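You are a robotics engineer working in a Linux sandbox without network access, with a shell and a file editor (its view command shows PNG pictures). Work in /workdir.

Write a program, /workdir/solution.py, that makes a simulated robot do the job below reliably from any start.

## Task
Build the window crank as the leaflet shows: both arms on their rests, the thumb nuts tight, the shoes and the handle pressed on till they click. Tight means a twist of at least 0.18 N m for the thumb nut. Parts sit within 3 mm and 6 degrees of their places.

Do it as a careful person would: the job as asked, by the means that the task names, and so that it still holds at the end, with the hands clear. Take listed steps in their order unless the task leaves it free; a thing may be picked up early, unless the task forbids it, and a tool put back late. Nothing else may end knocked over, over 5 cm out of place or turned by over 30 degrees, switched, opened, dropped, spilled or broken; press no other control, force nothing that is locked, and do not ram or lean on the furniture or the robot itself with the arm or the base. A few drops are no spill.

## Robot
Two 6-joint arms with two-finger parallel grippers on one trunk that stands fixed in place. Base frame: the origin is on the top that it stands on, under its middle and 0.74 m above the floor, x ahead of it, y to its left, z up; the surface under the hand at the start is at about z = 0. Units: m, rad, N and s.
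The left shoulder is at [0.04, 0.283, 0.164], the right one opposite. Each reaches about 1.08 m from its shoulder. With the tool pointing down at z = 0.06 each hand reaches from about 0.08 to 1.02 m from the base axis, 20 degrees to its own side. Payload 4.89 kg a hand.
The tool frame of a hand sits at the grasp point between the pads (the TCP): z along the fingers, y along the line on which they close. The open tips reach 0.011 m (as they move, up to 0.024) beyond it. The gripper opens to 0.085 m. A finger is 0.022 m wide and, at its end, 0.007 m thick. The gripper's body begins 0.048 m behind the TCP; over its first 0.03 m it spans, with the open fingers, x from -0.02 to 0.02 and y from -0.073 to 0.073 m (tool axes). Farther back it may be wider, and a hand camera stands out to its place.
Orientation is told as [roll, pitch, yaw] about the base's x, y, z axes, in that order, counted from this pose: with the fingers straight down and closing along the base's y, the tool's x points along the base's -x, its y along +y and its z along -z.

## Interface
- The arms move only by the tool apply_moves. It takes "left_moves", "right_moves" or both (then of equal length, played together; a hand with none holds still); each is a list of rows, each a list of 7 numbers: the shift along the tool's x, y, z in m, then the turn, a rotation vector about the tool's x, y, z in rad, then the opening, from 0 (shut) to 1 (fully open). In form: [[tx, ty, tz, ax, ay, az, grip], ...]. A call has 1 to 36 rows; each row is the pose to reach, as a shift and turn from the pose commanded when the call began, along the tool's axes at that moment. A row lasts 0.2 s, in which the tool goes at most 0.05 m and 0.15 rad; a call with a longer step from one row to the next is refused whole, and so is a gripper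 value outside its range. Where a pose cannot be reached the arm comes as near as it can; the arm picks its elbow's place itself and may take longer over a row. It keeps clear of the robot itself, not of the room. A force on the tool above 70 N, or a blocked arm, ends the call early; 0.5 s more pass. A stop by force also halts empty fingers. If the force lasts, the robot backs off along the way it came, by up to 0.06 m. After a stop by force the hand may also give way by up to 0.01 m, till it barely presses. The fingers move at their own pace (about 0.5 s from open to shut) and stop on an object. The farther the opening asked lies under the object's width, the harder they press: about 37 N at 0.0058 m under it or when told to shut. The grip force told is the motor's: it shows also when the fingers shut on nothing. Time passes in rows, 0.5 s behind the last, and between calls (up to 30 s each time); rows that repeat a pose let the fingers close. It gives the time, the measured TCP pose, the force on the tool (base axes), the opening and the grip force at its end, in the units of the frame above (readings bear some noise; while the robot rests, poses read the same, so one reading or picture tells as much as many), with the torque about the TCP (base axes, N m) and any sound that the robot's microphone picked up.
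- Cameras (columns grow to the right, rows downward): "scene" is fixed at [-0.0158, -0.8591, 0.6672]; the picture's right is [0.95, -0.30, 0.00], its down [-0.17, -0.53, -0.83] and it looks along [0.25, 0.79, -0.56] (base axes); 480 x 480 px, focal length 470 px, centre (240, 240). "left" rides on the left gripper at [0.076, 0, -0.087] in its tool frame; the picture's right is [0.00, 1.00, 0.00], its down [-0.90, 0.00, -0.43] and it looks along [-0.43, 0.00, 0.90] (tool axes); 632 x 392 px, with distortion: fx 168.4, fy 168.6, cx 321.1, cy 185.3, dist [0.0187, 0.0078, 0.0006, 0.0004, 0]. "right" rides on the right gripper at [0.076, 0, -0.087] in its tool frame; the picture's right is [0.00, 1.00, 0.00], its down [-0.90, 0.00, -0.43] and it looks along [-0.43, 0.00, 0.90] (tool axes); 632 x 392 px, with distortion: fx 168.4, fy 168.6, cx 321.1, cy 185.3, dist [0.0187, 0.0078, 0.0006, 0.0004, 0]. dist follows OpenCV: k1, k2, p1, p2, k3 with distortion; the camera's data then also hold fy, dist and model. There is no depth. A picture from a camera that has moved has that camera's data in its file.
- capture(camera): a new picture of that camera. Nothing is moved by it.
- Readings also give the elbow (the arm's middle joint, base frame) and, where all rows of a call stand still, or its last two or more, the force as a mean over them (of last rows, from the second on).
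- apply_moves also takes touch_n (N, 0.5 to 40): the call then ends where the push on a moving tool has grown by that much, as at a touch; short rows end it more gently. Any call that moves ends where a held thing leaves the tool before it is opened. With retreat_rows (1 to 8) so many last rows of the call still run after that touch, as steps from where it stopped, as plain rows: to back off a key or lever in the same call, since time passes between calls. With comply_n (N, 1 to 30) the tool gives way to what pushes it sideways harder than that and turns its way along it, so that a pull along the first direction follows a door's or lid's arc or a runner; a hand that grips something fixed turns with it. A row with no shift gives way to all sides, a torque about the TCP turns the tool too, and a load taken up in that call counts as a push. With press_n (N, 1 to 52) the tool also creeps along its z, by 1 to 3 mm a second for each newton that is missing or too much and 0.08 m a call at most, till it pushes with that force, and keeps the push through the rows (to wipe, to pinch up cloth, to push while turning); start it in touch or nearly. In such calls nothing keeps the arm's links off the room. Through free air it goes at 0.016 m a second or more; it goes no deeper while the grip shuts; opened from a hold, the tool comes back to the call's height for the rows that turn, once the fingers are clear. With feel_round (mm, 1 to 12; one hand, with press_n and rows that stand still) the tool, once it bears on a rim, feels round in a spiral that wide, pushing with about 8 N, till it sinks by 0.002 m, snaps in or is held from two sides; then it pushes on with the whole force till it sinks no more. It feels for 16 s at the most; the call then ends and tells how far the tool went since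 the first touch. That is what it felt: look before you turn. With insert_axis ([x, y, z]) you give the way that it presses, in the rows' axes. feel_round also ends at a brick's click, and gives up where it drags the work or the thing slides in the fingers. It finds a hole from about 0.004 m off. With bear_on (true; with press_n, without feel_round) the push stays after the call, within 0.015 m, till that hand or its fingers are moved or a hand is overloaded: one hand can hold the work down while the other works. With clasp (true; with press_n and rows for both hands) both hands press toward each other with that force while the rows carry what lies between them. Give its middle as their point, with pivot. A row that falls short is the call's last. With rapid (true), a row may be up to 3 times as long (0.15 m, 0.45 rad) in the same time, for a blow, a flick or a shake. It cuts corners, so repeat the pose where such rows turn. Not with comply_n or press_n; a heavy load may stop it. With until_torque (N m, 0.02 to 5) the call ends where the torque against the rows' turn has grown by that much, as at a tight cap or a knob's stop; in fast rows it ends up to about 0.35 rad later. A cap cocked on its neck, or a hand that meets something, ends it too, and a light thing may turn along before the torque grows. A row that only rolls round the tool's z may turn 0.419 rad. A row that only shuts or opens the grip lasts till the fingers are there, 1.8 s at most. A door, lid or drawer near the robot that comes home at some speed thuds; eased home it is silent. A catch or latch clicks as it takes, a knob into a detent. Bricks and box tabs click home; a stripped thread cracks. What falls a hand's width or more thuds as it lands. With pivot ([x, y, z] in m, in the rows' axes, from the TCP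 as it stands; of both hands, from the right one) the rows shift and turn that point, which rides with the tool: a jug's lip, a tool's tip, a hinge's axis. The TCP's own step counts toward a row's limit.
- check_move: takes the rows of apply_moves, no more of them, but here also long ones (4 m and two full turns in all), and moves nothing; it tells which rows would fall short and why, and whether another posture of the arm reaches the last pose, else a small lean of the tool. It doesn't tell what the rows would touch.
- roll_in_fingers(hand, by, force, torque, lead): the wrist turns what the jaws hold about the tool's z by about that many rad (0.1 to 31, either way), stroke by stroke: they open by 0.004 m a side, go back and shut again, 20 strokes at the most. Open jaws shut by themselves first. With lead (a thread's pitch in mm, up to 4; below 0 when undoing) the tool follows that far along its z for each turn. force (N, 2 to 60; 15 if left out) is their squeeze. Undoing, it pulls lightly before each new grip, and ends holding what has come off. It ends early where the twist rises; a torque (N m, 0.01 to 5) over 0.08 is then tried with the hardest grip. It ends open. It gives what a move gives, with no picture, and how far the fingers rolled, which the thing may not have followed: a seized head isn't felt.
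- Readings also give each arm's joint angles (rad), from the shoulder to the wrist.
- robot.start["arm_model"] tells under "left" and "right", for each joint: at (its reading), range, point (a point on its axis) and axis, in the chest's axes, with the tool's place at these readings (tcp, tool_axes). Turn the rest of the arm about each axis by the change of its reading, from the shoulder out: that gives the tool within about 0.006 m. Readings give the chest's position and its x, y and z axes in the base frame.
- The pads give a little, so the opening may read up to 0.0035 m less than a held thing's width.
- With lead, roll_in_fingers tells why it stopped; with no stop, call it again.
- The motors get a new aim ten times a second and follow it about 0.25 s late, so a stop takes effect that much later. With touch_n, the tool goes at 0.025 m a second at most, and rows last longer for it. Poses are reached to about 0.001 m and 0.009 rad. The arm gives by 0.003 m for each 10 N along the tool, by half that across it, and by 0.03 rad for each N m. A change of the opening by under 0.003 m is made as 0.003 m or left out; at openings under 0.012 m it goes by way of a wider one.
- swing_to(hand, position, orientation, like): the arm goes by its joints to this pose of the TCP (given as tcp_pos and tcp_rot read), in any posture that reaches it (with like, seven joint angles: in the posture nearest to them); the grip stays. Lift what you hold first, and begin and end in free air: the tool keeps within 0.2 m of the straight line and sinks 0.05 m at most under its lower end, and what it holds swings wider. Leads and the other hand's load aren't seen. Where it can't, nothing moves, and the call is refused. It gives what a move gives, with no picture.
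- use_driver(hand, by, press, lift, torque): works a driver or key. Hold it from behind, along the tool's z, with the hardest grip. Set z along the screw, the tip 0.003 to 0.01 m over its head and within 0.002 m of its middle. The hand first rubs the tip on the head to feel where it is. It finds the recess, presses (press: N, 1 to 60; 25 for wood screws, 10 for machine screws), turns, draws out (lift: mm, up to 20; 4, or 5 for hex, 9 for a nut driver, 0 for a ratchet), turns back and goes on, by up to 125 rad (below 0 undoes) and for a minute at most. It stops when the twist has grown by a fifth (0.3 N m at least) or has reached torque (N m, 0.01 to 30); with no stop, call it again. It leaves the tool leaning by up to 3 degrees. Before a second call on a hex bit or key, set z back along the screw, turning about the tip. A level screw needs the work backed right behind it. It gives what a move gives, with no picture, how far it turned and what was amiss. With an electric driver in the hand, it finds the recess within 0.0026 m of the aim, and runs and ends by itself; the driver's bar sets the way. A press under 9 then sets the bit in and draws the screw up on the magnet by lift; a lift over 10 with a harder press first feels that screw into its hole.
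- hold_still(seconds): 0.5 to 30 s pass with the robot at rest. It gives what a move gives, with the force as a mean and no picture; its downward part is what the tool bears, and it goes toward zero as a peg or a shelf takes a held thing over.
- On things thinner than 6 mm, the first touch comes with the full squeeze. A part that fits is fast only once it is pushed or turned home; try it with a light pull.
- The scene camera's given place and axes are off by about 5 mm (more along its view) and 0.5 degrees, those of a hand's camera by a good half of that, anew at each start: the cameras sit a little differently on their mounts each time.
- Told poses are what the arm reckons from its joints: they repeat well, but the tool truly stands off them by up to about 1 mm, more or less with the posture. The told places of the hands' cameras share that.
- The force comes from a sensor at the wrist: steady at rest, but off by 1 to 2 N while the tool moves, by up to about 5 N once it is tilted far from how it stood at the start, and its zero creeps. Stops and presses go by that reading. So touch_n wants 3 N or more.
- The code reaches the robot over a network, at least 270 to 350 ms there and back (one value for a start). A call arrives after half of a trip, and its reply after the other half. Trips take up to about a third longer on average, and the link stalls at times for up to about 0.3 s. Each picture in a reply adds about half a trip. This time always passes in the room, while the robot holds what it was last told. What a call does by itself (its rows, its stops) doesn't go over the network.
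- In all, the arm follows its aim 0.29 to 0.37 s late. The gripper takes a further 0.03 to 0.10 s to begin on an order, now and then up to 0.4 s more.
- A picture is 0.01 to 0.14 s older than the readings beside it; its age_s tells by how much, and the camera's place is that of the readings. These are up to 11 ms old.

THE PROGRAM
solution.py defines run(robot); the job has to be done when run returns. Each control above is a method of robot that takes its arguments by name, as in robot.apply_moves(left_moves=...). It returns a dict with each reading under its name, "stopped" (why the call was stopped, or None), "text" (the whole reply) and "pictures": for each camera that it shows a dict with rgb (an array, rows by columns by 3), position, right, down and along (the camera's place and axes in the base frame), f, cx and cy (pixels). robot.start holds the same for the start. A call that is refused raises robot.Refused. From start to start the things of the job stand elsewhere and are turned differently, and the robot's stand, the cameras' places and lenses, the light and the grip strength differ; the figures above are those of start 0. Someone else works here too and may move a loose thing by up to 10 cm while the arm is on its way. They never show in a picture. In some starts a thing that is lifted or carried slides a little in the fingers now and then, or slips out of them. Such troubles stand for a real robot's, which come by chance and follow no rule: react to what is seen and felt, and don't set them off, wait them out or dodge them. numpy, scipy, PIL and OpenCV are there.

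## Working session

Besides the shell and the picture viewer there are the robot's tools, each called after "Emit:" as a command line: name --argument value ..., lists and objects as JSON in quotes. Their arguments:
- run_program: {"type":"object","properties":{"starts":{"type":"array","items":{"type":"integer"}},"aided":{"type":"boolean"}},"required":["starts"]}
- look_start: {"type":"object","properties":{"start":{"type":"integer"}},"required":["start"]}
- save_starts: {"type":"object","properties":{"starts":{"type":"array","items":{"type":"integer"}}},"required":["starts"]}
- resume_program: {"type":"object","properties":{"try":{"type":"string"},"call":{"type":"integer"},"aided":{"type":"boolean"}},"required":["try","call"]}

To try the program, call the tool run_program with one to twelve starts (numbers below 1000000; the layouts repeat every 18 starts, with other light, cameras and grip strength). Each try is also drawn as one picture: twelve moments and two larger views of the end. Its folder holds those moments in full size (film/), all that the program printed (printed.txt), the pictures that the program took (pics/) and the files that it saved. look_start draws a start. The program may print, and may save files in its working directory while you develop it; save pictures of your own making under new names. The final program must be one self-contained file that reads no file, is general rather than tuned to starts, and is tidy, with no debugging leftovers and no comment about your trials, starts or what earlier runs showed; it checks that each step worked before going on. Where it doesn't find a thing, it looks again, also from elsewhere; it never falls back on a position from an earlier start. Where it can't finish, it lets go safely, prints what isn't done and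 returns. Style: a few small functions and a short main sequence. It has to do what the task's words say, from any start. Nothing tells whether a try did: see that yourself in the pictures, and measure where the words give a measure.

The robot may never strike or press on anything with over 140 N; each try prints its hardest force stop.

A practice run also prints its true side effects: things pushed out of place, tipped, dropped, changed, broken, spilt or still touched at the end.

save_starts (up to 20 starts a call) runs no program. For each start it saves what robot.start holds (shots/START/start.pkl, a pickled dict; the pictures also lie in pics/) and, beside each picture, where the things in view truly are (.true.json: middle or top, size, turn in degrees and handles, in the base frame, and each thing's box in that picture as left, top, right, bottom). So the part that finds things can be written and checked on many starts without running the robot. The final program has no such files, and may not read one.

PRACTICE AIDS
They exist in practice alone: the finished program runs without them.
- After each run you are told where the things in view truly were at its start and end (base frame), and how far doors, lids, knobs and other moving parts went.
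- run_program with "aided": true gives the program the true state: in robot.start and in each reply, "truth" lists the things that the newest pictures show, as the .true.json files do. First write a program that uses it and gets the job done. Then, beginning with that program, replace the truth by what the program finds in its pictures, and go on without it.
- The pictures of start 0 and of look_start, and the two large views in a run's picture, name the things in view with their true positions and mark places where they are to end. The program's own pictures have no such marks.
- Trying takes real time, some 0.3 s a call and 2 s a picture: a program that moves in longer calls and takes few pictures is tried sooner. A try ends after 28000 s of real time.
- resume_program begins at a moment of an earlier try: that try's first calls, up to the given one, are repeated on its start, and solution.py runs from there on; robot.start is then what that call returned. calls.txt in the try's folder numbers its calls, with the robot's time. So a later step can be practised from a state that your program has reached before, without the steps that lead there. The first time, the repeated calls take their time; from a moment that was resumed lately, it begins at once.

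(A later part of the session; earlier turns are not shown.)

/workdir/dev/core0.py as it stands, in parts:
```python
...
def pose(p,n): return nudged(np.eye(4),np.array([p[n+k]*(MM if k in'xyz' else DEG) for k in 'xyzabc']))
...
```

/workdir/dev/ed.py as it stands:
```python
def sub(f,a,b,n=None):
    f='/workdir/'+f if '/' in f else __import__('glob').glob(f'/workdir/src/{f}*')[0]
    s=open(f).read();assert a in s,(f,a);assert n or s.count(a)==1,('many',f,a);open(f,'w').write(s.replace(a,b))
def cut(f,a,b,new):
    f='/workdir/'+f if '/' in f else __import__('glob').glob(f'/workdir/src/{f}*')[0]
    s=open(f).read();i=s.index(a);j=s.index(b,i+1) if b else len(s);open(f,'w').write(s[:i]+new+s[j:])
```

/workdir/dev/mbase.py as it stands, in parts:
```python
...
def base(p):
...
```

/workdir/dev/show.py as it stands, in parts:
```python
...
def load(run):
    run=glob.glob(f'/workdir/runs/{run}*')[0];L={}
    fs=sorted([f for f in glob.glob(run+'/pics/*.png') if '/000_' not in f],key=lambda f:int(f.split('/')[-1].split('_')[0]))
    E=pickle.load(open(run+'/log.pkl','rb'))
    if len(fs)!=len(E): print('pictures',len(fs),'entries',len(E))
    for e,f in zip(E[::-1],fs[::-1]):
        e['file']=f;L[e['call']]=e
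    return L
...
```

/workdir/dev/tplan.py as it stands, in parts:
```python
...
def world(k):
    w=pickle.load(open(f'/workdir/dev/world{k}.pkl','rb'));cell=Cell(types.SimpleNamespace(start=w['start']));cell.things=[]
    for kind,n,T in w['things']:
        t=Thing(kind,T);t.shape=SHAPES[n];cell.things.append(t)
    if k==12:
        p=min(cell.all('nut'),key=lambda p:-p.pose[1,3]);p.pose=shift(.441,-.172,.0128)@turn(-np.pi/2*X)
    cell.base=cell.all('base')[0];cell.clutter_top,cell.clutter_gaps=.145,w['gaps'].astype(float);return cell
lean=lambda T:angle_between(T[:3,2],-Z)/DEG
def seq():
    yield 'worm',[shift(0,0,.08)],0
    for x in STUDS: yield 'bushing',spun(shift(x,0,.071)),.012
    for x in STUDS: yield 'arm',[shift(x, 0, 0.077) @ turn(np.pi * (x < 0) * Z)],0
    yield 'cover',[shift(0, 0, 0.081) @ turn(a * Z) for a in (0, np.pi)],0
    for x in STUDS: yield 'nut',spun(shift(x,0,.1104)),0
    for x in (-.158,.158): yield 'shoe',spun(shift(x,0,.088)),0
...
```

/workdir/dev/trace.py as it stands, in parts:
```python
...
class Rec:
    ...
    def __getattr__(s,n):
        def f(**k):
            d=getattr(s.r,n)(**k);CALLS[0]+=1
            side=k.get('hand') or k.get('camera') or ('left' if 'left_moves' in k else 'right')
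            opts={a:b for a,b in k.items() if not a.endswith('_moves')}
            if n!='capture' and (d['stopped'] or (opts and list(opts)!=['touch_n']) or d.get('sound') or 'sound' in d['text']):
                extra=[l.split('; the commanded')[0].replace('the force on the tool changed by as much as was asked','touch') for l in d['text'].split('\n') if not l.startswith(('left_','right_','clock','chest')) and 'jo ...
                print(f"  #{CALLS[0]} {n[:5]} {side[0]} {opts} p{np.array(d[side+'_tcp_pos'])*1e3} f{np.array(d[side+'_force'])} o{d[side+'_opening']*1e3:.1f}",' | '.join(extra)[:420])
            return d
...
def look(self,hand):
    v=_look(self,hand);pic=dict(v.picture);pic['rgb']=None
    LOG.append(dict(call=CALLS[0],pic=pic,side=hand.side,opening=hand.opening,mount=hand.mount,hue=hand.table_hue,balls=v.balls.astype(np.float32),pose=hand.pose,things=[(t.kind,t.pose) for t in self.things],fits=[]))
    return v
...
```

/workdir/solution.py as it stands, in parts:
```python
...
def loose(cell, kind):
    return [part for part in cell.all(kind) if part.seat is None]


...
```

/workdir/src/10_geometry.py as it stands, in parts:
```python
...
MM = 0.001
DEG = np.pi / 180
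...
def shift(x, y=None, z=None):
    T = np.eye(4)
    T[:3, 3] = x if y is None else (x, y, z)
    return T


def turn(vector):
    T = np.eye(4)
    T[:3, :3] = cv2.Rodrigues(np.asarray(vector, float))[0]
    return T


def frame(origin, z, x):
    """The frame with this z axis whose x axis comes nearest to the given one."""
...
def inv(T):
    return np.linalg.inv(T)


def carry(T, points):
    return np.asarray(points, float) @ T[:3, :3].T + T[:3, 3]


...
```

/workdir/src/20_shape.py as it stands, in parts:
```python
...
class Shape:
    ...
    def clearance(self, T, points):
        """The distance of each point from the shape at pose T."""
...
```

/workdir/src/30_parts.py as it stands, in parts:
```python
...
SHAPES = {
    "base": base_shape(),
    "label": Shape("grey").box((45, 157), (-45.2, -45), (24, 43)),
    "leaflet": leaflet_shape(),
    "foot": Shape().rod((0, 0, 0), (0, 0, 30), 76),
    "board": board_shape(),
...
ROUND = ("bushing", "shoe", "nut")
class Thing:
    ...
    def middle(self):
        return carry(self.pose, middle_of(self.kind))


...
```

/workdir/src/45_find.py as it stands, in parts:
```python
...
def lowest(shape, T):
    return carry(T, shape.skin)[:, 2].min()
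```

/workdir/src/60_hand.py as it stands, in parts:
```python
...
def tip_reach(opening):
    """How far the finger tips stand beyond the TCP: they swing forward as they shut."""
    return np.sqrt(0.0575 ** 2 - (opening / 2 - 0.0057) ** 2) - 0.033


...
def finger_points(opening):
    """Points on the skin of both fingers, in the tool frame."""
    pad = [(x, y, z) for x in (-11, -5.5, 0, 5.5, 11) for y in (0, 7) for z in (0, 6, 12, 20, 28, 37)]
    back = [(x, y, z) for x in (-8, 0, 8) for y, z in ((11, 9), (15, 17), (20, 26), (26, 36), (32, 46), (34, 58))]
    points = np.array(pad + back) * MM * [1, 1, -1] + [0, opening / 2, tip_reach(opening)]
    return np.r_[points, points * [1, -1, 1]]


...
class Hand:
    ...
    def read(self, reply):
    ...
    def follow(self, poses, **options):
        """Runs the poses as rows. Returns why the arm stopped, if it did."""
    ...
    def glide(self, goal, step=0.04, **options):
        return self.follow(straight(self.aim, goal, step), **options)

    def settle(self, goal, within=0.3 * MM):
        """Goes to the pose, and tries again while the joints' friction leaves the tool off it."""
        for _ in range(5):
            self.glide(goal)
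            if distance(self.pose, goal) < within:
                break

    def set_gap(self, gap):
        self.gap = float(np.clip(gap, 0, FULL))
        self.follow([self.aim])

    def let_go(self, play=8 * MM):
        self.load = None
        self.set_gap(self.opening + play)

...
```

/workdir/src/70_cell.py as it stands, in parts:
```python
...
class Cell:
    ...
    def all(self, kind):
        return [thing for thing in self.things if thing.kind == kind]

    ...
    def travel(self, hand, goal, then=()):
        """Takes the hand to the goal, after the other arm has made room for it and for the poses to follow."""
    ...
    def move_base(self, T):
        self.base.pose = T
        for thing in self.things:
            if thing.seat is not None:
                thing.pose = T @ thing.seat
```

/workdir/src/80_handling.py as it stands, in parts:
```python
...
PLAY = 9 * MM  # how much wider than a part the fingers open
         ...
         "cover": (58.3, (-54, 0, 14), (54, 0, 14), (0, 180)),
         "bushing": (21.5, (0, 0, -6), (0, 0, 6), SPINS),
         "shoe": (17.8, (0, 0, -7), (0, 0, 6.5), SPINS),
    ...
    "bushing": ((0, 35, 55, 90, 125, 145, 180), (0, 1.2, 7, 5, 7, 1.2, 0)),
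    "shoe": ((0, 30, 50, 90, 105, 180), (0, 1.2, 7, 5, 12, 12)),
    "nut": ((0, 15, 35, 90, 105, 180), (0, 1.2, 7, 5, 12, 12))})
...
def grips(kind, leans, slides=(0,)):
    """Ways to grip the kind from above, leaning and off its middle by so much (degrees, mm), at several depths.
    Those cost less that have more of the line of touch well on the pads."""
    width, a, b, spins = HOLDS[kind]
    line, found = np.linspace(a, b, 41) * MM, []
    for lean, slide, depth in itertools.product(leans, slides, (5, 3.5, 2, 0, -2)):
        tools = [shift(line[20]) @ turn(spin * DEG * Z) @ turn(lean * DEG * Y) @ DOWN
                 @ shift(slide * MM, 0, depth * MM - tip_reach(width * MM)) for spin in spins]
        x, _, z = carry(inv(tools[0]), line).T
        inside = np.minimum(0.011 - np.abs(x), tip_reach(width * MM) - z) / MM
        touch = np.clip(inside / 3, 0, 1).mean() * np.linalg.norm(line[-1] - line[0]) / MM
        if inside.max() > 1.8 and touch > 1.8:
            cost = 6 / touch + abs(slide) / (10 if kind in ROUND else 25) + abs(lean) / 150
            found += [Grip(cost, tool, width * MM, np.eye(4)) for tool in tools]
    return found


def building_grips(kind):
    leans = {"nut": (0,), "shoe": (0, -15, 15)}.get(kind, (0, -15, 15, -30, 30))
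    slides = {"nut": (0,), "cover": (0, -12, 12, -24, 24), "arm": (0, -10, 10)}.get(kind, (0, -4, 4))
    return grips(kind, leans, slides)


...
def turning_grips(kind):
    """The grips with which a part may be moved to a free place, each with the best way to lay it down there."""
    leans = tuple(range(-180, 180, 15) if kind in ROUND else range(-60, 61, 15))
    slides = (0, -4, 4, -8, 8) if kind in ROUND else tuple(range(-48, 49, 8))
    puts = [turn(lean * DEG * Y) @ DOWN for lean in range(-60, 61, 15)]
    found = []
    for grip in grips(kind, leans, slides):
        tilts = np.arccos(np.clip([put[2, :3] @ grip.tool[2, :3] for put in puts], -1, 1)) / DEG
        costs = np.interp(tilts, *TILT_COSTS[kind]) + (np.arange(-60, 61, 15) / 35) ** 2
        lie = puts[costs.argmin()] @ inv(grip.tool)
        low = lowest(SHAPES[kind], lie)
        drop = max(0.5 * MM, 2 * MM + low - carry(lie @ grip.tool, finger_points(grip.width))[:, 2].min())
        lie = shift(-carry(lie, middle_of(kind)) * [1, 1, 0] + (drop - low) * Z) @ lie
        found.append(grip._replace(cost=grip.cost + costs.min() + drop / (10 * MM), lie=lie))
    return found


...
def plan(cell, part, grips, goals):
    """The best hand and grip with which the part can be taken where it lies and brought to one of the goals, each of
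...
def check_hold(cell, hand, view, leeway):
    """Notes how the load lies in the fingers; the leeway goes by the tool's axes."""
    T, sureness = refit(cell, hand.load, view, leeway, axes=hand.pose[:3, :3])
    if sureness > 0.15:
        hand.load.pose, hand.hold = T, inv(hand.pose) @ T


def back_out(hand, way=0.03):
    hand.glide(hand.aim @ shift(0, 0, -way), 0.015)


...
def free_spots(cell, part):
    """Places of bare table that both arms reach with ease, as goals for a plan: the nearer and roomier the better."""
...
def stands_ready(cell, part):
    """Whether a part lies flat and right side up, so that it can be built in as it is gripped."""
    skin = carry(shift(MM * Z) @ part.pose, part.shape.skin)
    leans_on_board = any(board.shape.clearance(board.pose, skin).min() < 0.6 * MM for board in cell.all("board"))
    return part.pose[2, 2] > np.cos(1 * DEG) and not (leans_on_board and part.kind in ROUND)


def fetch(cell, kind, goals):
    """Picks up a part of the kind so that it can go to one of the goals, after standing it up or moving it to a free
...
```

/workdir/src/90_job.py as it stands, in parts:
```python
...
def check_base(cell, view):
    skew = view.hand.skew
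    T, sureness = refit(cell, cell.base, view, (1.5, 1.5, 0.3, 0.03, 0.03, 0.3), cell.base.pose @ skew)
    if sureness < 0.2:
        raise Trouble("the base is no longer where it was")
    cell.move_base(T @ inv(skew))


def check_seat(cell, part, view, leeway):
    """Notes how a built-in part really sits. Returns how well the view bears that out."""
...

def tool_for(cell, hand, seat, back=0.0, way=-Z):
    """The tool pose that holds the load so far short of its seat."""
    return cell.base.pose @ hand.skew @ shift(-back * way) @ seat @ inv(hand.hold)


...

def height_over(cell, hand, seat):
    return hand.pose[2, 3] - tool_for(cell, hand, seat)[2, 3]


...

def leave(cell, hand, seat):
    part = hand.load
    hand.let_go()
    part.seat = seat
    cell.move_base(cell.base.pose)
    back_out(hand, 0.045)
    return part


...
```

```bash
cd /workdir && tail -n 12 runs/017_start2/calls.txt | cut -c1-400; grep -rh -o "heard: [a-z ,]*" runs/*/printed.txt runs/*/calls.txt | sort | uniq -c; ./py dev/show.py 017 314:120:n:t 339:120:n:t
```

```text
328 1046.7 s apply_moves
329 1052.4 s apply_moves
330 1052.8 s capture
331 1054.3 s apply_moves
332 1055.6 s apply_moves
333 1056.8 s apply_moves
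334 1058.0 s apply_moves
335 1059.3 s apply_moves
336 1063.2 s apply_moves
337 1064.7 s apply_moves
338 1066.3 s apply_moves
339 1066.7 s capture
      1 heard: snap
      1 heard: snap 
pictures 13 entries 12
```

View /tmp/a.png

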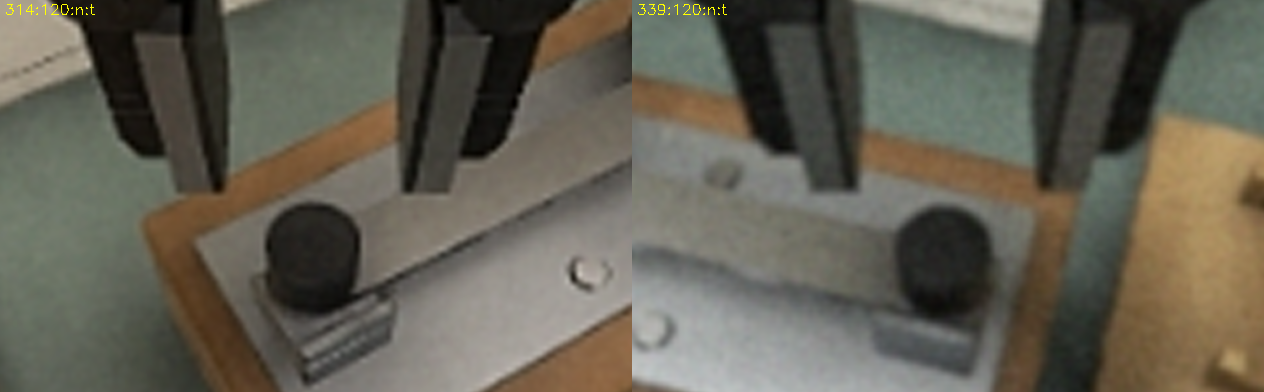

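```bash
cd /workdir && python3 - <<'E'
exec(open('dev/ed.py').read())
sub('80','''         "bushing": (21.5,''','''         "handle": (6.1, (12, -18.25, 0), (42, -18.25, 0), (0, 180)),
         "bushing": (21.5,''')
sub('80','''        if inside.max() > 1.8 and touch > 1.8:''','''        room = SHAPES[kind].clearance(inv(tools[0]), finger_points(width * MM + PLAY)).min()
        if inside.max() > 1.8 and touch > 1.8 and room > 1.5 * MM:''')
sub('80','''    leans = {"nut": (0,), "shoe": (0, -15, 15)}.get(kind, (0, -15, 15, -30, 30))
    slides = {"nut": (0,), "cover": (0, -12, 12, -24, 24), "arm": (0, -10, 10)}.get(kind, (0, -4, 4))''',
'''    leans = {"nut": (0,), "shoe": (0, -15, 15), "handle": (-40, -50, -130, -140)}.get(kind, (0, -15, 15, -30, 30))
    slides = {"nut": (0,), "cover": (0, -12, 12, -24, 24), "arm": (0, -10, 10), "handle": tuple(range(-10, 11, 2))}.get(kind, (0, -4, 4))''')
sub('80','''    "shoe": ((0, 30, 50''','''    "handle": ((0, 15, 30, 150, 165, 180), (0, 0.5, 9, 9, 0.5, 0)),
    "shoe": ((0, 30, 50''')
sub('80','''range(-180, 180, 15) if kind in ROUND else''','''range(-180, 180, 15) if kind in (*ROUND, "handle") else''')
sub('80','''    return part.pose[2, 2] > np.cos(1 * DEG) and not''','''    up = abs(part.pose[2, 2]) if part.kind == "handle" else part.pose[2, 2]
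    return up > np.cos(1 * DEG) and not''')
E
cat > dev/th.py <<'E'
exec(open('/workdir/dev/tplan.py').read().split("if __name__")[0])
G=building_grips('handle');print(len(G))
for g in G[::2]: print(f"{g.cost:.2f}",g.tool[:3,2].round(2),carry(g.tool,[0,0,tip_reach(.006)])*1e3, carry(g.tool,finger_points(.015))[:,2].min().round(4))
print(len(turning_grips('handle')))
HS=frame([0,-.052,.08],X,-Z);print(HS)
for k in range(18):
    cell=world(k)
    for kind,seats,drop in seq():
        if loose(cell,kind): loose(cell,kind)[0].seat=seats[0];cell.move_base(cell.base.pose)
    part=cell.all('handle')[0];txt=f"{k} {part.middle.round(3)} up{part.pose[2,2]:.1f} ";t=time.time()
    goals=[(0,cell.base.pose@shift(-.005*Y)@HS)]
    for _ in range(4):
        way=stands_ready(cell,part) and plan(cell,part,G,goals)
        if way: txt+=f"{way.hand.side[0].upper()}{way.grip.cost:.1f} {lean(part.pose@way.grip.tool):.0f}/{lean(way.goal@way.grip.tool):.0f}";break
        way=plan(cell,part,turning_grips('handle'),free_spots(cell,part))
        if not way: txt+='***FAIL';break
        txt+=f"[{way.hand.side[0]}:{lean(part.pose@way.grip.tool):.0f}/{lean(way.goal@way.grip.tool):.0f}]"
        part.pose=way.goal.copy();part.pose[2,3]-=lowest(part.shape,part.pose)
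    print(txt,f'{time.time()-t:.0f}s')
E
./py dev/th.py
```

```text
116
1.95 [ 0.64  0.   -0.77] [ 37.87 -18.25   2.6 ] -0.0045
2.99 [ 0.64  0.   -0.77] [ 36.91 -18.25   3.75] -0.0033
1.42 [ 0.64  0.   -0.77] [ 36.34 -18.25   1.31] -0.0058
1.79 [ 0.64  0.   -0.77] [ 35.38 -18.25   2.46] -0.0046
2.71 [ 0.64  0.   -0.77] [ 34.41 -18.25   3.61] -0.0035
1.12 [ 0.64  0.   -0.77] [ 34.81 -18.25   0.03] -0.0071
1.31 [ 0.64  0.   -0.77] [ 33.84 -18.25   1.18] -0.0059
1.66 [ 0.64  0.   -0.77] [ 32.88 -18.25   2.33] -0.0048
3.00 [ 0.64  0.   -0.77] [ 31.59 -18.25   3.86] -0.0032
0.91 [ 0.64  0.   -0.77] [ 33.28 -18.25  -1.26] -0.0084
1.02 [ 0.64  0.   -0.77] [ 32.31 -18.25  -0.11] -0.0072
1.20 [ 0.64  0.   -0.77] [ 31.35 -18.25   1.04] -0.0061
1.70 [ 0.64  0.   -0.77] [ 30.06 -18.25   2.57] -0.0045
3.35 [ 0.64  0.   -0.77] [ 28.78 -18.25   4.11] -0.003
0.75 [ 0.64  0.   -0.77] [ 31.74 -18.25  -2.54] -0.0096
0.82 [ 0.64  0.   -0.77] [ 30.78 -18.25  -1.39] -0.0085
0.93 [ 0.64  0.   -0.77] [ 29.82 -18.25  -0.24] -0.0073
1.17 [ 0.64  0.   -0.77] [ 28.53 -18.25   1.29] -0.0058
1.76 [ 0.64  0.   -0.77] [ 27.25 -18.25   2.82] -0.0043
2.35 [ 0.77  0.   -0.64] [ 37.26 -18.25   4.45] -0.004
3.57 [ 0.77  0.   -0.64] [ 36.11 -18.25   5.41] -0.003
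1.54 [ 0.77  0.   -0.64] [ 35.97 -18.25   2.92] -0.0055
1.90 [ 0.77  0.   -0.64] [ 34.82 -18.25   3.88] -0.0046
2.63 [ 0.77  0.   -0.64] [ 33.67 -18.25   4.84] -0.0036
1.19 [ 0.77  0.   -0.64] [ 34.69 -18.25   1.38] -0.0071
1.34 [ 0.77  0.   -0.64] [ 33.54 -18.25   2.35] -0.0061
1.58 [ 0.77  0.   -0.64] [ 32.39 -18.25   3.31] -0.0051
2.32 [ 0.77  0.   -0.64] [ 30.85 -18.25   4.6 ] -0.0039
1.04 [ 0.77  0.   -0.64] [ 32.25 -18.25   0.82] -0.0076
1.58 [0.77 0.   0.64] [ 32.25 -18.25  -0.82] -0.0442
1.72 [0.77 0.   0.64] [ 34.69 -18.25  -1.38] -0.0448
1.87 [0.77 0.   0.64] [ 33.54 -18.25  -2.35] -0.0457
2.11 [0.77 0.   0.64] [ 32.39 -18.25  -3.31] -0.0467
2.86 [0.77 0.   0.64] [ 30.85 -18.25  -4.6 ] -0.048
2.08 [0.77 0.   0.64] [ 35.97 -18.25  -2.92] -0.0463
2.43 [0.77 0.   0.64] [ 34.82 -18.25  -3.88] -0.0473
3.17 [0.77 0.   0.64] [ 33.67 -18.25  -4.84] -0.0482
2.88 [0.77 0.   0.64] [ 37.26 -18.25  -4.45] -0.0478
4.11 [0.77 0.   0.64] [ 36.11 -18.25  -5.41] -0.0488
1.42 [0.64 0.   0.77] [ 31.74 -18.25   2.54] -0.047
1.49 [0.64 0.   0.77] [ 30.78 -18.25   1.39] -0.0482
1.60 [0.64 0.   0.77] [ 29.82 -18.25   0.24] -0.0493
1.84 [0.64 0.   0.77] [ 28.53 -18.25  -1.29] -0.0508
2.43 [0.64 0.   0.77] [ 27.25 -18.25  -2.82] -0.0524
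1.58 [0.64 0.   0.77] [ 33.28 -18.25   1.26] -0.0483
1.69 [0.64 0.   0.77] [ 32.31 -18.25   0.11] -0.0494
1.87 [0.64 0.   0.77] [ 31.35 -18.25  -1.04] -0.0506
2.36 [0.64 0.   0.77] [ 30.06 -18.25  -2.57] -0.0521
4.02 [0.64 0.   0.77] [ 28.78 -18.25  -4.11] -0.0537
1.79 [0.64 0.   0.77] [ 34.81 -18.25  -0.03] -0.0496
1.97 [0.64 0.   0.77] [ 33.84 -18.25  -1.18] -0.0507
2.32 [0.64 0.   0.77] [ 32.88 -18.25  -2.33] -0.0519
3.66 [0.64 0.   0.77] [ 31.59 -18.25  -3.86] -0.0534
2.08 [0.64 0.   0.77] [ 36.34 -18.25  -1.31] -0.0509
2.46 [0.64 0.   0.77] [ 35.38 -18.25  -2.46] -0.052
3.38 [0.64 0.   0.77] [ 34.41 -18.25  -3.61] -0.0532
2.62 [0.64 0.   0.77] [ 37.87 -18.25  -2.6 ] -0.0521
3.65 [0.64 0.   0.77] [ 36.91 -18.25  -3.75] -0.0533
124
[[ 0.    0.    1.    0.  ]
 [ 0.    1.    0.   -0.05]
 [-1.    0.    0.    0.08]
 [ 0.    0.    0.    1.  ]]
0 [ 0.17 -0.34  0.02] up1.0 [l:15/15][l:0/0][l:0/0][l:0/0] 2s
1 [ 0.22 -0.28  0.02] up1.0 [l:0/0][l:0/0][l:0/0][l:0/0] 2s
2 [ 0.22 -0.34  0.02] up1.0 [l:0/0][l:0/0][l:0/0][l:0/0] 2s
3 [ 0.22 -0.18  0.02] up1.0 [l:0/0][r:0/0][r:0/0][r:0/0] 2s
4 [ 0.22 -0.29  0.02] up1.0 [l:0/0][l:0/0][l:0/0][l:0/0] 1s
5 [ 0.22 -0.29  0.02] up1.0 [l:0/0][l:0/0][l:0/0][l:0/0] 2s
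6 [ 0.22 -0.29  0.02] up-1.0 [l:0/0][r:0/0][r:0/0][r:0/0] 3s
7 [ 0.22 -0.39  0.02] up1.0 [l:15/15][l:0/0][l:0/0][l:0/0] 2s
8 [ 0.21 -0.29  0.02] up1.0 [l:0/0][l:0/0][l:0/0][l:0/0] 2s
9 [ 0.17 -0.29  0.02] up1.0 [l:0/0][l:0/0][l:0/0][l:0/0] 2s
10 [ 0.22 -0.39  0.02] up1.0 [l:15/15][l:0/0][l:0/0][l:0/0] 2s
11 [ 0.21 -0.39  0.02] up-1.0 [l:30/15][l:15/0][l:0/0][l:0/0] 2s
12 [ 0.22 -0.28  0.02] up1.0 [l:0/0][l:0/0][l:0/0][l:0/0] 3s
13 [ 0.15 -0.64  0.02] up1.0 [r:15/15][r:0/0][r:0/0][r:0/0] 1s
14 [ 0.22 -0.28  0.02] up1.0 [l:0/0][l:0/0][l:0/0][l:0/0] 3s
15 [ 0.17 -0.39  0.02] up1.0 ***FAIL 0s
16 [ 0.2  -0.34  0.02] up1.0 [l:0/0][l:0/0][l:0/0][l:0/0] 2s
17 [ 0.2  -0.28  0.02] up1.0 [l:0/0][l:0/0][l:0/0][l:0/0] 1s
```

```bash
cd /workdir && python3 - <<'E'
exec(open('dev/ed.py').read())
sub('80','''"handle": (6.1, (12, -18.25, 0), (42, -18.25, 0), (0, 180)),''','''"handle": (18.7, (0, 0, 0), (0, -14, 0), (90, 270)),''')
sub('80','''"handle": (-40, -50, -130, -140)}''','''"handle": (0, 180, -15, 15, -165, 165)}''')
sub('80','''"handle": tuple(range(-10, 11, 2))}''','''"handle": (-5, 5, -7, 7)}''')
sub('80','''slides = (0, -4, 4, -8, 8) if kind in ROUND else''','''slides = (0, -5, 5, -8, 8) if kind in (*ROUND, "handle") else''')
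sub('dev/th.py','''goals=[(0,cell.base.pose@shift(-.005*Y)@HS)]''','''goals=[(c,cell.base.pose@HS@turn(s*a*DEG*Y)) for s in (-1,1) for c,a in ((0,60),(3,90))]''')
E
./py dev/th.py
```

```text
68
0.73 [ 0.  0. -1.] [ 0.   -2.   -5.05] -0.0051
0.73 [ 0.  0. -1.] [ 0.   -2.   -3.55] -0.0036
0.96 [ 0.  0. -1.] [ 0.   -2.   -2.05] -0.0021
0.92 [ 0.  0. -1.] [ 0.    0.   -5.05] -0.0051
0.92 [ 0.  0. -1.] [ 0.    0.   -3.55] -0.0036
1.19 [ 0.  0. -1.] [ 0.    0.   -2.05] -0.0021
1.93 [-0. -0.  1.] [ 0.   -2.    5.05] -0.0529
1.93 [-0. -0.  1.] [ 0.   -2.    3.55] -0.0544
2.16 [-0. -0.  1.] [ 0.   -2.    2.05] -0.0559
2.12 [-0. -0.  1.] [ 0.   -0.    5.05] -0.0529
2.12 [-0. -0.  1.] [ 0.   -0.    3.55] -0.0544
2.39 [-0. -0.  1.] [ 0.   -0.    2.05] -0.0559
0.88 [ 0.    0.26 -0.97] [ 0.   -1.25 -2.14] -0.005
1.01 [ 0.    0.26 -0.97] [ 0.    1.07 -3.07] -0.0059
1.10 [ 0.    0.26 -0.97] [ 0.    0.68 -1.62] -0.0045
1.67 [ 0.    0.26 -0.97] [ 0.    0.29 -0.17] -0.0031
0.82 [-0.   -0.26 -0.97] [ 0.   -3.09 -4.73] -0.0076
0.99 [-0.   -0.26 -0.97] [ 0.   -2.7  -3.28] -0.0062
3.07 [-0.   -0.26 -0.97] [ 0.   -2.18 -1.34] -0.0042
1.01 [-0.   -0.26 -0.97] [ 0.   -1.55 -6.69] -0.0096
1.01 [-0.   -0.26 -0.97] [ 0.   -1.16 -5.24] -0.0081
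1.12 [-0.   -0.26 -0.97] [ 0.   -0.77 -3.79] -0.0067
3.15 [-0.   -0.26 -0.97] [ 0.   -0.25 -1.86] -0.0047
1.88 [0.   0.26 0.97] [ 0.   -1.25  2.14] -0.0559
2.01 [0.   0.26 0.97] [0.   1.07 3.07] -0.055
2.10 [0.   0.26 0.97] [0.   0.68 1.62] -0.0564
2.67 [0.   0.26 0.97] [0.   0.29 0.17] -0.0579
1.82 [-0.   -0.26  0.97] [ 0.   -3.09  4.73] -0.0533
1.99 [-0.   -0.26  0.97] [ 0.   -2.7   3.28] -0.0548
4.07 [-0.   -0.26  0.97] [ 0.   -2.18  1.34] -0.0567
2.01 [-0.   -0.26  0.97] [ 0.   -1.55  6.69] -0.0514
2.01 [-0.   -0.26  0.97] [ 0.   -1.16  5.24] -0.0528
2.12 [-0.   -0.26  0.97] [ 0.   -0.77  3.79] -0.0543
4.15 [-0.   -0.26  0.97] [ 0.   -0.25  1.86] -0.0562
398
[[ 0.    0.    1.    0.  ]
 [ 0.    1.    0.   -0.05]
 [-1.    0.    0.    0.08]
 [ 0.    0.    0.    1.  ]]
0 [ 0.17 -0.34  0.02] up1.0 L0.7 0/30 0s
1 [ 0.22 -0.28  0.02] up1.0 R0.7 0/30 0s
2 [ 0.22 -0.34  0.02] up1.0 L0.7 0/30 0s
3 [ 0.22 -0.18  0.02] up1.0 R0.7 0/30 0s
4 [ 0.22 -0.29  0.02] up1.0 L0.7 0/30 0s
5 [ 0.22 -0.29  0.02] up1.0 L0.7 0/30 0s
6 [ 0.22 -0.29  0.02] up-1.0 L1.9 0/30 0s
7 [ 0.22 -0.39  0.02] up1.0 L0.7 0/30 0s
8 [ 0.21 -0.29  0.02] up1.0 L0.7 0/30 0s
9 [ 0.17 -0.29  0.02] up1.0 L0.7 0/30 0s
10 [ 0.22 -0.39  0.02] up1.0 L0.7 0/30 0s
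11 [ 0.21 -0.39  0.02] up-1.0 L1.8 15/33 0s
12 [ 0.22 -0.28  0.02] up1.0 L0.7 0/30 0s
13 [ 0.15 -0.64  0.02] up1.0 R0.8 15/15 0s
14 [ 0.22 -0.28  0.02] up1.0 L0.7 0/30 0s
15 [ 0.17 -0.39  0.02] up1.0 L0.9 15/33 0s
16 [ 0.2  -0.34  0.02] up1.0 L0.7 0/30 0s
17 [ 0.2  -0.28  0.02] up1.0 L0.7 0/30 0s
```

```bash
cd /workdir && python3 - <<'E'
exec(open('dev/ed.py').read())
cut('90','def tool_for','def leave','''def way_in(kind):
    """The direction, in the base's frame, in which a part goes on."""
    return Y if kind == "handle" else -Z


def tool_for(cell, hand, seat, back=0.0):
    """The tool pose that holds the load so far short of its seat."""
    return cell.base.pose @ hand.skew @ shift(-back * way_in(hand.load.kind)) @ seat @ inv(hand.hold)


def short_of(cell, hand, seat):
    """How far the load still is from its seat."""
    return (tool_for(cell, hand, seat) - hand.pose)[:3, 3] @ cell.base.pose[:3, :3] @ way_in(hand.load.kind)


def bring(cell, kind, seats, entry, drop=0.0):
    """Fetches a part and holds it a little short of where it first meets the work, entry before one of its seats."""
    hand, _, goal = fetch(cell, kind, [(0, cell.base.pose @ shift(drop * Z) @ seat) for seat in seats])
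    seat = shift(-drop * Z) @ inv(cell.base.pose) @ goal
    cell.travel(hand, tool_for(cell, hand, seat, entry + 0.008), [tool_for(cell, hand, seat, drop)])
    view = cell.look(hand)
    check_base(cell, view)
    check_hold(cell, hand, view, (0.1, 0.3, 2, 0.2, 0.2, 0.2) if kind in ROUND else (0.7, 0.5, 1.5, 1, 3, 1))
    return hand, seat, view


def enter(cell, hand, seat, entry, depth=0.004):
    """Starts the load on its stud or pin, and feels for the hole if it stands on the rim."""
    hand.settle(tool_for(cell, hand, seat, entry + 0.002))
    hand.glide(tool_for(cell, hand, seat, entry - depth), 1 * MM, touch_n=5)
    if short_of(cell, hand, seat) > entry - 0.002:
        hand.follow([hand.aim] * 2, press_n=8, feel_round=4)


''')
sub('90','height_over','short_of',9)
sub('dev/trace.py',"or d.get('sound') or 'sound' in d['text']","or d.get('heard')")
E
cat > dev/x1.py <<'E'
def experiment(cell):
    shoe=min(cell.all('shoe'),key=lambda p:p.pose[1,3]);hand=cell.hands[1]
    hand.set_gap(0)
    T=hand.aim.copy();T[:3,3]=carry(shoe.pose,[0,0,.0065+tip_reach(0)+.004])
    hand.settle(T)
    hand.follow([hand.aim]*2,press_n=35)
    hand.follow([hand.aim]*8,press_n=35)
    back_out(hand,.04)
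    HS=frame([0,-.052,.08],X,-Z)
    hand,seat,view=bring(cell,'handle',[HS@turn(s*60*DEG*Y) for s in (-1,1)],.014)
    worm=cell.all('worm')[0]
    check_seat(cell,worm,view,(.7,1,.3,.3,.1,1))
    seat=worm.seat@shift(0,0,-.08)@seat
    hand.settle(tool_for(cell,hand,seat,.017));cell.look(hand)
    R=cell.base.pose[:3,:3]
    for h in np.arange(15.5,-3,-1.5):
        hand.follow([tool_for(cell,hand,seat,h*MM)]*3)
        print(f"{h} {short_of(cell,hand,seat)*1e3:.1f}",hand.force@R,hand.reply.get('heard'))
        if np.linalg.norm(hand.force)>6: break
    cell.look(hand)
    hand.let_go()
    cell.look(hand)
    hand.robot.hold_still(seconds=2)
    cell.look(hand)
    back_out(hand,.04)
    cell.look(hand)
E
./mk /workdir/runs/017_start2/ck10.pkl 99 dev/x1.py
```

```text
    back_out(hand,.04)
    cell.look(hand)
```

Emit:
resume_program --try "017_start2" --call 339

```text
start 2: the program ran to its end; ended at 1156 s after 51 calls; force stops 0; side effects: none; picture: runs/018_start2/film.png
truly, at the start (base frame, m): crank operator base middle [0.36, -0.048, 0.056], turned -89.0 degrees; bushing middle [0.265, 0.358, 0.015], turned 108.0 degrees; gear arm middle [0.373, 0.32, 0.028], turned 180.0 degrees; bushing middle [0.189, 0.38, 0.006], turned 99.0 degrees; gear arm middle [0.373, 0.23, 0.028], turned 180.0 degrees; worm shaft middle [0.405, -0.285, 0.025], turned -90.0 degrees; gear cover middle [0.343, -0.44, 0.014], turned 11.0 degrees; slide shoe middle [0.23, 0.306, 0.016], turned -2.0 degrees; thumb nut middle [0.462, -0.232, 0.009], turned -142.0 degrees; slide shoe middle [0.215, 0.193, 0.016], turned 22.0 degrees; thumb nut middle [0.4, -0.345, 0.018], turned 29.0 degrees; crank handle middle [0.219, -0.336, 0.019], turned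 -21.0 degrees; leaflet middle [0.59, -0.03, 0.133], turned -90.0 degrees; gear parts board middle [0.33, 0.275, 0.011], turned -90.0 degrees; worm parts board middle [0.33, -0.335, 0.013], turned -90.0 degrees
truly, at the end (base frame, m): crank operator base middle [0.36, -0.049, 0.056], turned -89.0 degrees; gear arm middle [0.363, -0.137, 0.085], turned -89.0 degrees; gear arm middle [0.359, 0.039, 0.085], turned 90.0 degrees; worm shaft middle [0.346, -0.048, 0.08], turned -89.0 degrees; gear cover middle [0.361, -0.049, 0.092], turned 91.0 degrees; slide shoe middle [0.364, -0.206, 0.089], turned -63.0 degrees; thumb nut middle [0.361, -0.08, 0.109], turned -117.0 degrees; slide shoe middle [0.359, 0.108, 0.089], turned 20.0 degrees; thumb nut middle [0.359, -0.017, 0.109], turned 99.0 degrees; crank handle middle [0.269, -0.044, 0.013], turned -57.0 degrees; leaflet middle [0.59, -0.03, 0.133], turned -90.0 degrees; worm parts board middle [0.33, -0.335, 0.013], turned -90.0 degrees; gear parts board middle [0.33, 0.275, 0.011], turned -90.0 degrees
== step 10 at call 339
  #346 apply r {'press_n': 35} p[ 363.2 -204.1  119.6] f[-5.7 -2.2 18.4] o0.0 
  #347 apply r {'press_n': 35} p[ 363.7 -204.2  119.3] f[-8.4 -1.4 36.6] o0.0 
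 #353 inspect handle True [ 241.5 -308.4   18.2] tilt0 2s
  plan handle 0s left cost0.7 lean0/30 goal[306.9 -48.1  80.2] tilt30
  #357 refit handle d[ 0.8  0.2 -0.3] r[ 0.  -0.  -0.3] s0.58
  #361 refit handle held d[0. 1. 0.] r[ 0.   0.  -0.7] s0.62
  #362 picked o18.4
  #364 refit base d[ 0.4 -1.5  0.2] r[ 0.   0.  -0.3] s0.54
  #364 refit handle held d[-0.2  0.   0.8] r[0.1 3.5 0.9] s0.56
  #364 refit worm held d[-1.   1.2  0.3] r[-0.2 -0.   0.9] s0.59
15.5 15.6 [ 1.4 -0.7 -0.2] None
14.0 14.3 [ 1.  -0.9 -0.5] None
12.5 12.3 [ 1.8 -1.1 -0.8] None
11.0 11.5 [ 1.9 -2.3 -1.1] None
9.5 9.3 [ 1.8 -1.2 -0.6] None
8.0 7.6 [ 1.9 -1.  -0.6] None
6.5 6.6 [ 1.5 -1.5 -0.5] None
5.0 5.0 [ 1.6 -1.1 -1. ] None
3.5 3.6 [ 2.5 -1.2 -1.3] None
2.0 1.5 [ 1.7 -0.8 -1.5] None
0.5 0.9 [ 1.7 -0.8 -0.8] None
-1.0 0.4 [ 0.9 -3.2 -1.2] None
-2.5 -0.0 [ 0.7 -8.2 -1.7] None
  #387 hold_ r {'seconds': 2} p[ 182.3 -187.1  627.5] f[-1.6 -0.1 -0.9] o85.1 
cpu 3 calls 390
```

```bash
cd /workdir && ./py - <<'E'
__name__='x'
exec(open('/workdir/dev/show.py').read())
print(sorted(load('018')))
E
./py dev/show.py 018 364:240:t 370:240:t:n 384:240:t:n 386:240:t:n 388:240:t:n 390:240:t:n
```

```text
pictures 11 entries 10
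[351, 353, 357, 361, 364, 370, 384, 386, 388, 390]
pictures 11 entries 10
```

View /tmp/a.png

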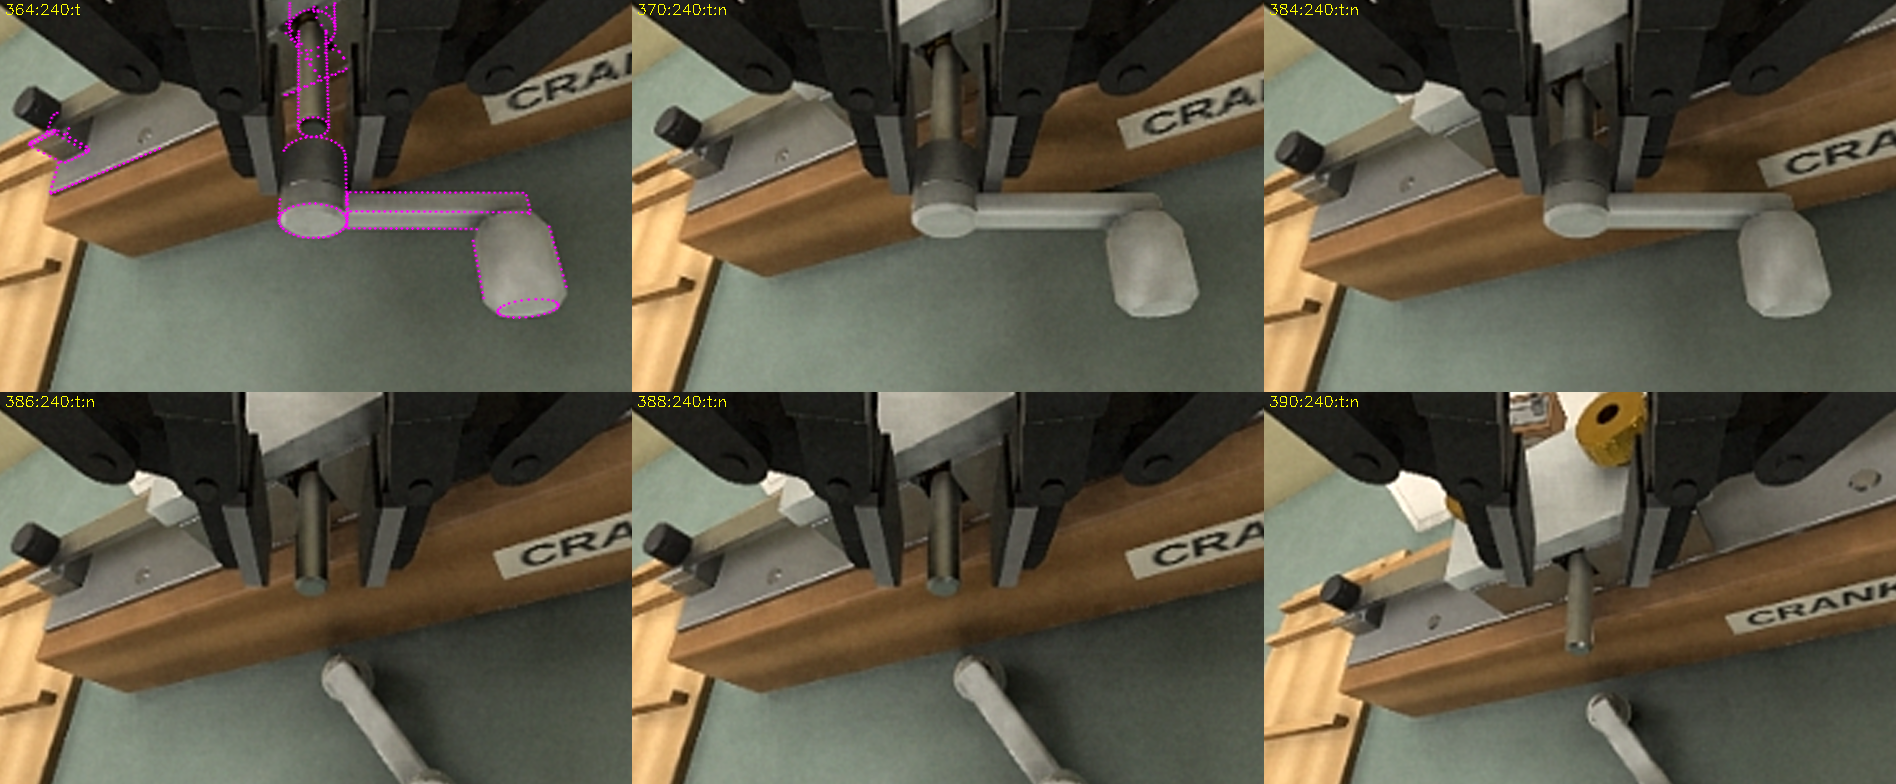

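```bash
cd /workdir && cat > dev/x1.py <<'E'
def experiment(cell):
    HS=frame([0,-.052,.08],X,-Z)
    hand,seat,view=bring(cell,'handle',[HS@turn(s*60*DEG*Y) for s in (-1,1)],.014)
    worm=cell.all('worm')[0]
    check_seat(cell,worm,view,(.7,1,.3,.3,.1,1))
    seat=worm.seat@shift(0,0,-.08)@seat
    hand.settle(tool_for(cell,hand,seat,.017))
    R=cell.base.pose[:3,:3]
    hand.glide(tool_for(cell,hand,seat,.002),.002)
    for h in np.arange(0.5,-10,-1):
        hand.follow([tool_for(cell,hand,seat,h*MM)]*3)
        print(f"{h} {short_of(cell,hand,seat)*1e3:.1f}",hand.force@R,hand.reply.get('heard'))
        if np.linalg.norm(hand.force)>35 or hand.reply.get('heard'): break
    cell.look(hand)
    hand.let_go()
    cell.look(hand)
    hand.robot.hold_still(seconds=2)
    cell.look(hand)
    back_out(hand,.04)
    cell.look(hand)
E
./mk /workdir/runs/017_start2/ck10.pkl 99 dev/x1.py
```

```text
    back_out(hand,.04)
    cell.look(hand)
```

Emit:
resume_program --try "017_start2" --call 339

```text
start 2: the program ran to its end; ended at 1102 s after 14 calls; force stops 0; side effects: none; picture: runs/019_start2/film.png
truly, at the start (base frame, m): crank operator base middle [0.36, -0.048, 0.056], turned -89.0 degrees; bushing middle [0.265, 0.358, 0.015], turned 108.0 degrees; gear arm middle [0.373, 0.32, 0.028], turned 180.0 degrees; bushing middle [0.189, 0.38, 0.006], turned 99.0 degrees; gear arm middle [0.373, 0.23, 0.028], turned 180.0 degrees; worm shaft middle [0.405, -0.285, 0.025], turned -90.0 degrees; gear cover middle [0.343, -0.44, 0.014], turned 11.0 degrees; slide shoe middle [0.23, 0.306, 0.016], turned -2.0 degrees; thumb nut middle [0.462, -0.232, 0.009], turned -142.0 degrees; slide shoe middle [0.215, 0.193, 0.016], turned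 22.0 degrees; thumb nut middle [0.4, -0.345, 0.018], turned 29.0 degrees; crank handle middle [0.219, -0.336, 0.019], turned -21.0 degrees; leaflet middle [0.59, -0.03, 0.133], turned -90.0 degrees; gear parts board middle [0.33, 0.275, 0.011], turned -90.0 degrees; worm parts board middle [0.33, -0.335, 0.013], turned -90.0 degrees
truly, at the end (base frame, m): crank operator base middle [0.36, -0.049, 0.056], turned -89.0 degrees; gear arm middle [0.363, -0.137, 0.085], turned -89.0 degrees; bushing middle [0.361, -0.08, 0.072], turned -28.0 degrees; worm shaft middle [0.345, -0.048, 0.08], turned -89.0 degrees; gear cover middle [0.361, -0.049, 0.092], turned 91.0 degrees; crank handle middle [0.233, -0.328, 0.019], turned -2.0 degrees; worm parts board middle [0.33, -0.335, 0.013], turned -90.0 degrees; leaflet middle [0.59, -0.03, 0.133], turned -90.0 degrees
== step 10 at call 339
 #344 inspect handle True [ 241.7 -308.5   18.1] tilt0 2s
  plan handle 0s left cost0.7 lean0/30 goal[306.9 -48.1  80.2] tilt30
  #348 refit handle d[ 0.6  0.4 -0.3] r[ 0.  -0.  -0.3] s0.60
  #352 refit handle held d[-0.1  0.8 -0. ] r[ 0.1  0.2 -0.7] s0.63
  #353 apply l {} p[ 240.1 -307.8   68.9] f[-0.9 -0.5 -0.1] o0.0 stopped in row 3 (left hand): the held thing left the tool
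^^^^^^^^^^^^^^^^^^^^^^^^^^^^^^^^^^^^^^^^^^^^^^^^^^^^^^^^^^^^^^^^^^^^^^^^^^^^
  File "solution.py", line 1334, in fetch
    pick(cell, part, way.hand, way.grip)
    ~~~~^^^^^^^^^^^^^^^^^^^^^^^^^^^^^^^^
  File "solution.py", line 1499, in g
    t=time.process_time();r=f(*a,**k);after(r,time.process_time()-t,*a,**k);return r
                            ~^^^^^^^^
  File "solution.py", line 1281, in pick
    cell.drive(hand, straight(hand.aim, shift(0.03 * Z) @ hand.aim, 0.01))
    ~~~~~~~~~~^^^^^^^^^^^^^^^^^^^^^^^^^^^^^^^^^^^^^^^^^^^^^^^^^^^^^^^^^^^^
  File "solution.py", line 904, in drive
    if hand.follow(rows):
       ~~~~~~~~~~~^^^^^^
  File "solution.py", line 761, in follow
    self.check_load()
    ~~~~~~~~~~~~~~~^^
  File "solution.py", line 747, in check_load
    raise Trouble(f"the {part.kind} slipped out of the fingers")
<run_path>.Trouble: the handle slipped out of the fingers

cpu 3 calls 353
```

```bash
cd /workdir && sed -i 's/^def experiment(cell):/def experiment(cell): attempt(cell,ex)\ndef ex(cell):/' dev/x1.py && ./mk /workdir/runs/017_start2/ck10.pkl 99 dev/x1.py
```

```text
    back_out(hand,.04)
    cell.look(hand)
```

Emit:
resume_program --try "017_start2" --call 339

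```text
start 2: the program ran to its end; ended at 1209 s after 72 calls; force stops 0; side effects: none; picture: runs/020_start2/film.png
truly, at the start (base frame, m): crank operator base middle [0.36, -0.048, 0.056], turned -89.0 degrees; bushing middle [0.265, 0.358, 0.015], turned 108.0 degrees; gear arm middle [0.373, 0.32, 0.028], turned 180.0 degrees; bushing middle [0.189, 0.38, 0.006], turned 99.0 degrees; gear arm middle [0.373, 0.23, 0.028], turned 180.0 degrees; worm shaft middle [0.405, -0.285, 0.025], turned -90.0 degrees; gear cover middle [0.343, -0.44, 0.014], turned 11.0 degrees; slide shoe middle [0.23, 0.306, 0.016], turned -2.0 degrees; thumb nut middle [0.462, -0.232, 0.009], turned -142.0 degrees; slide shoe middle [0.215, 0.193, 0.016], turned 22.0 degrees; thumb nut middle [0.4, -0.345, 0.018], turned 29.0 degrees; crank handle middle [0.219, -0.336, 0.019], turned -21.0 degrees; leaflet middle [0.59, -0.03, 0.133], turned -90.0 degrees; gear parts board middle [0.33, 0.275, 0.011], turned -90.0 degrees; worm parts board middle [0.33, -0.335, 0.013], turned -90.0 degrees
truly, at the end (base frame, m): crank operator base middle [0.36, -0.049, 0.056], turned -89.0 degrees; gear arm middle [0.363, -0.137, 0.085], turned -89.0 degrees; gear arm middle [0.359, 0.039, 0.085], turned 90.0 degrees; worm shaft middle [0.346, -0.05, 0.08], turned -89.0 degrees; gear cover middle [0.361, -0.049, 0.092], turned 91.0 degrees; slide shoe middle [0.364, -0.205, 0.089], turned -63.0 degrees; thumb nut middle [0.361, -0.08, 0.109], turned -117.0 degrees; slide shoe middle [0.359, 0.108, 0.089], turned 20.0 degrees; thumb nut middle [0.359, -0.017, 0.109], turned 99.0 degrees; crank handle middle [0.286, -0.048, 0.054], turned -89.0 degrees; leaflet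 middle [0.59, -0.03, 0.133], turned -90.0 degrees; worm parts board middle [0.33, -0.335, 0.013], turned -90.0 degrees; gear parts board middle [0.33, 0.275, 0.011], turned -90.0 degrees
== step 10 at call 339
 #344 inspect handle True [ 241.7 -308.6   18. ] tilt0 2s
  plan handle 0s left cost0.7 lean0/30 goal[306.9 -48.1  80.2] tilt30
  #348 refit handle d[ 0.5  0.3 -0.2] r[ 0.  -0.  -0.3] s0.60
  #352 refit handle held d[-0.2  0.8 -0. ] r[ 0.2  0.2 -0.7] s0.63
  #353 apply l {} p[ 240.6 -308.1   68.4] f[-0.5 -0.3  0.1] o0.0 stopped in row 3 (left hand): the held thing left the tool
Trouble: the handle slipped out of the fingers
 #358 inspect handle True [ 238.1 -297.2   17.8] tilt0 2s
  plan handle 0s left cost0.7 lean0/30 goal[306.9 -48.1  80.2] tilt30
  #361 refit handle d[ 0.6 -0.2 -0. ] r[-0.   0.  -0.6] s0.58
  #363 apply l {'touch_n': 5} p[ 227.  -300.7   47.6] f[-0.3  0.4  2.1] o27.5 stopped in row 6 (left hand): touch
Trouble: the fingers did not close on the handle
 #370 inspect handle True [ 238.5 -298.4   18. ] tilt0 2s
  plan handle 0s left cost0.7 lean0/30 goal[306.9 -48.1  80.2] tilt30
  #373 refit handle d[-0.1 -0.5 -0.1] r[ 0.   0.  -0.2] s0.55
  #375 apply l {'touch_n': 5} p[ 227.1 -302.2   47.4] f[-1.3 -0.4  1.4] o27.2 stopped in row 6 (left hand): touch
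Trouble: the fingers did not close on the handle
 #382 inspect handle True [ 238.6 -298.9   18. ] tilt0 2s
  plan handle 0s left cost0.7 lean0/30 goal[306.9 -48.1  80.2] tilt30
  #385 refit handle d[ 0.   0.1 -0.1] r[ 0.  -0.   0.1] s0.60
  #389 refit handle held d[ 0.2  0.8 -0. ] r[ 0.2  0.2 -0.4] s0.60
  #390 picked o18.4
  #392 refit base d[ 0.5 -1.3  0.3] r[ 0.   0.  -0.3] s0.55
  #392 refit handle held d[-0.3  0.2  0.6] r[-0.2  3.4  1. ] s0.55
  #392 refit worm held d[-0.5  1.5  0.1] r[-0.1  0.   0.1] s0.53
0.5 1.0 [ 2.6 -1.5 -0.7] None
-0.5 0.4 [ 2.1 -3.8 -1.4] None
-1.5 0.2 [ 1.5 -6.4 -0.9] None
-2.5 -0.5 [  1.1 -11.   -1.4] None
-3.5 -1.7 [  0.9 -14.7   1.3] None
  #404 apply l {} p[309.2 -60.2  99.8] f[-15.6  -0.7   1.4] o18.4 heard: snap
-4.5 -2.9 [  0.4 -15.6   1.4] snap
  #408 hold_ r {'seconds': 2} p[ 183.1 -187.9  628.3] f[-1.4 -0.2 -2. ] o85.1 
cpu 11 calls 411
```

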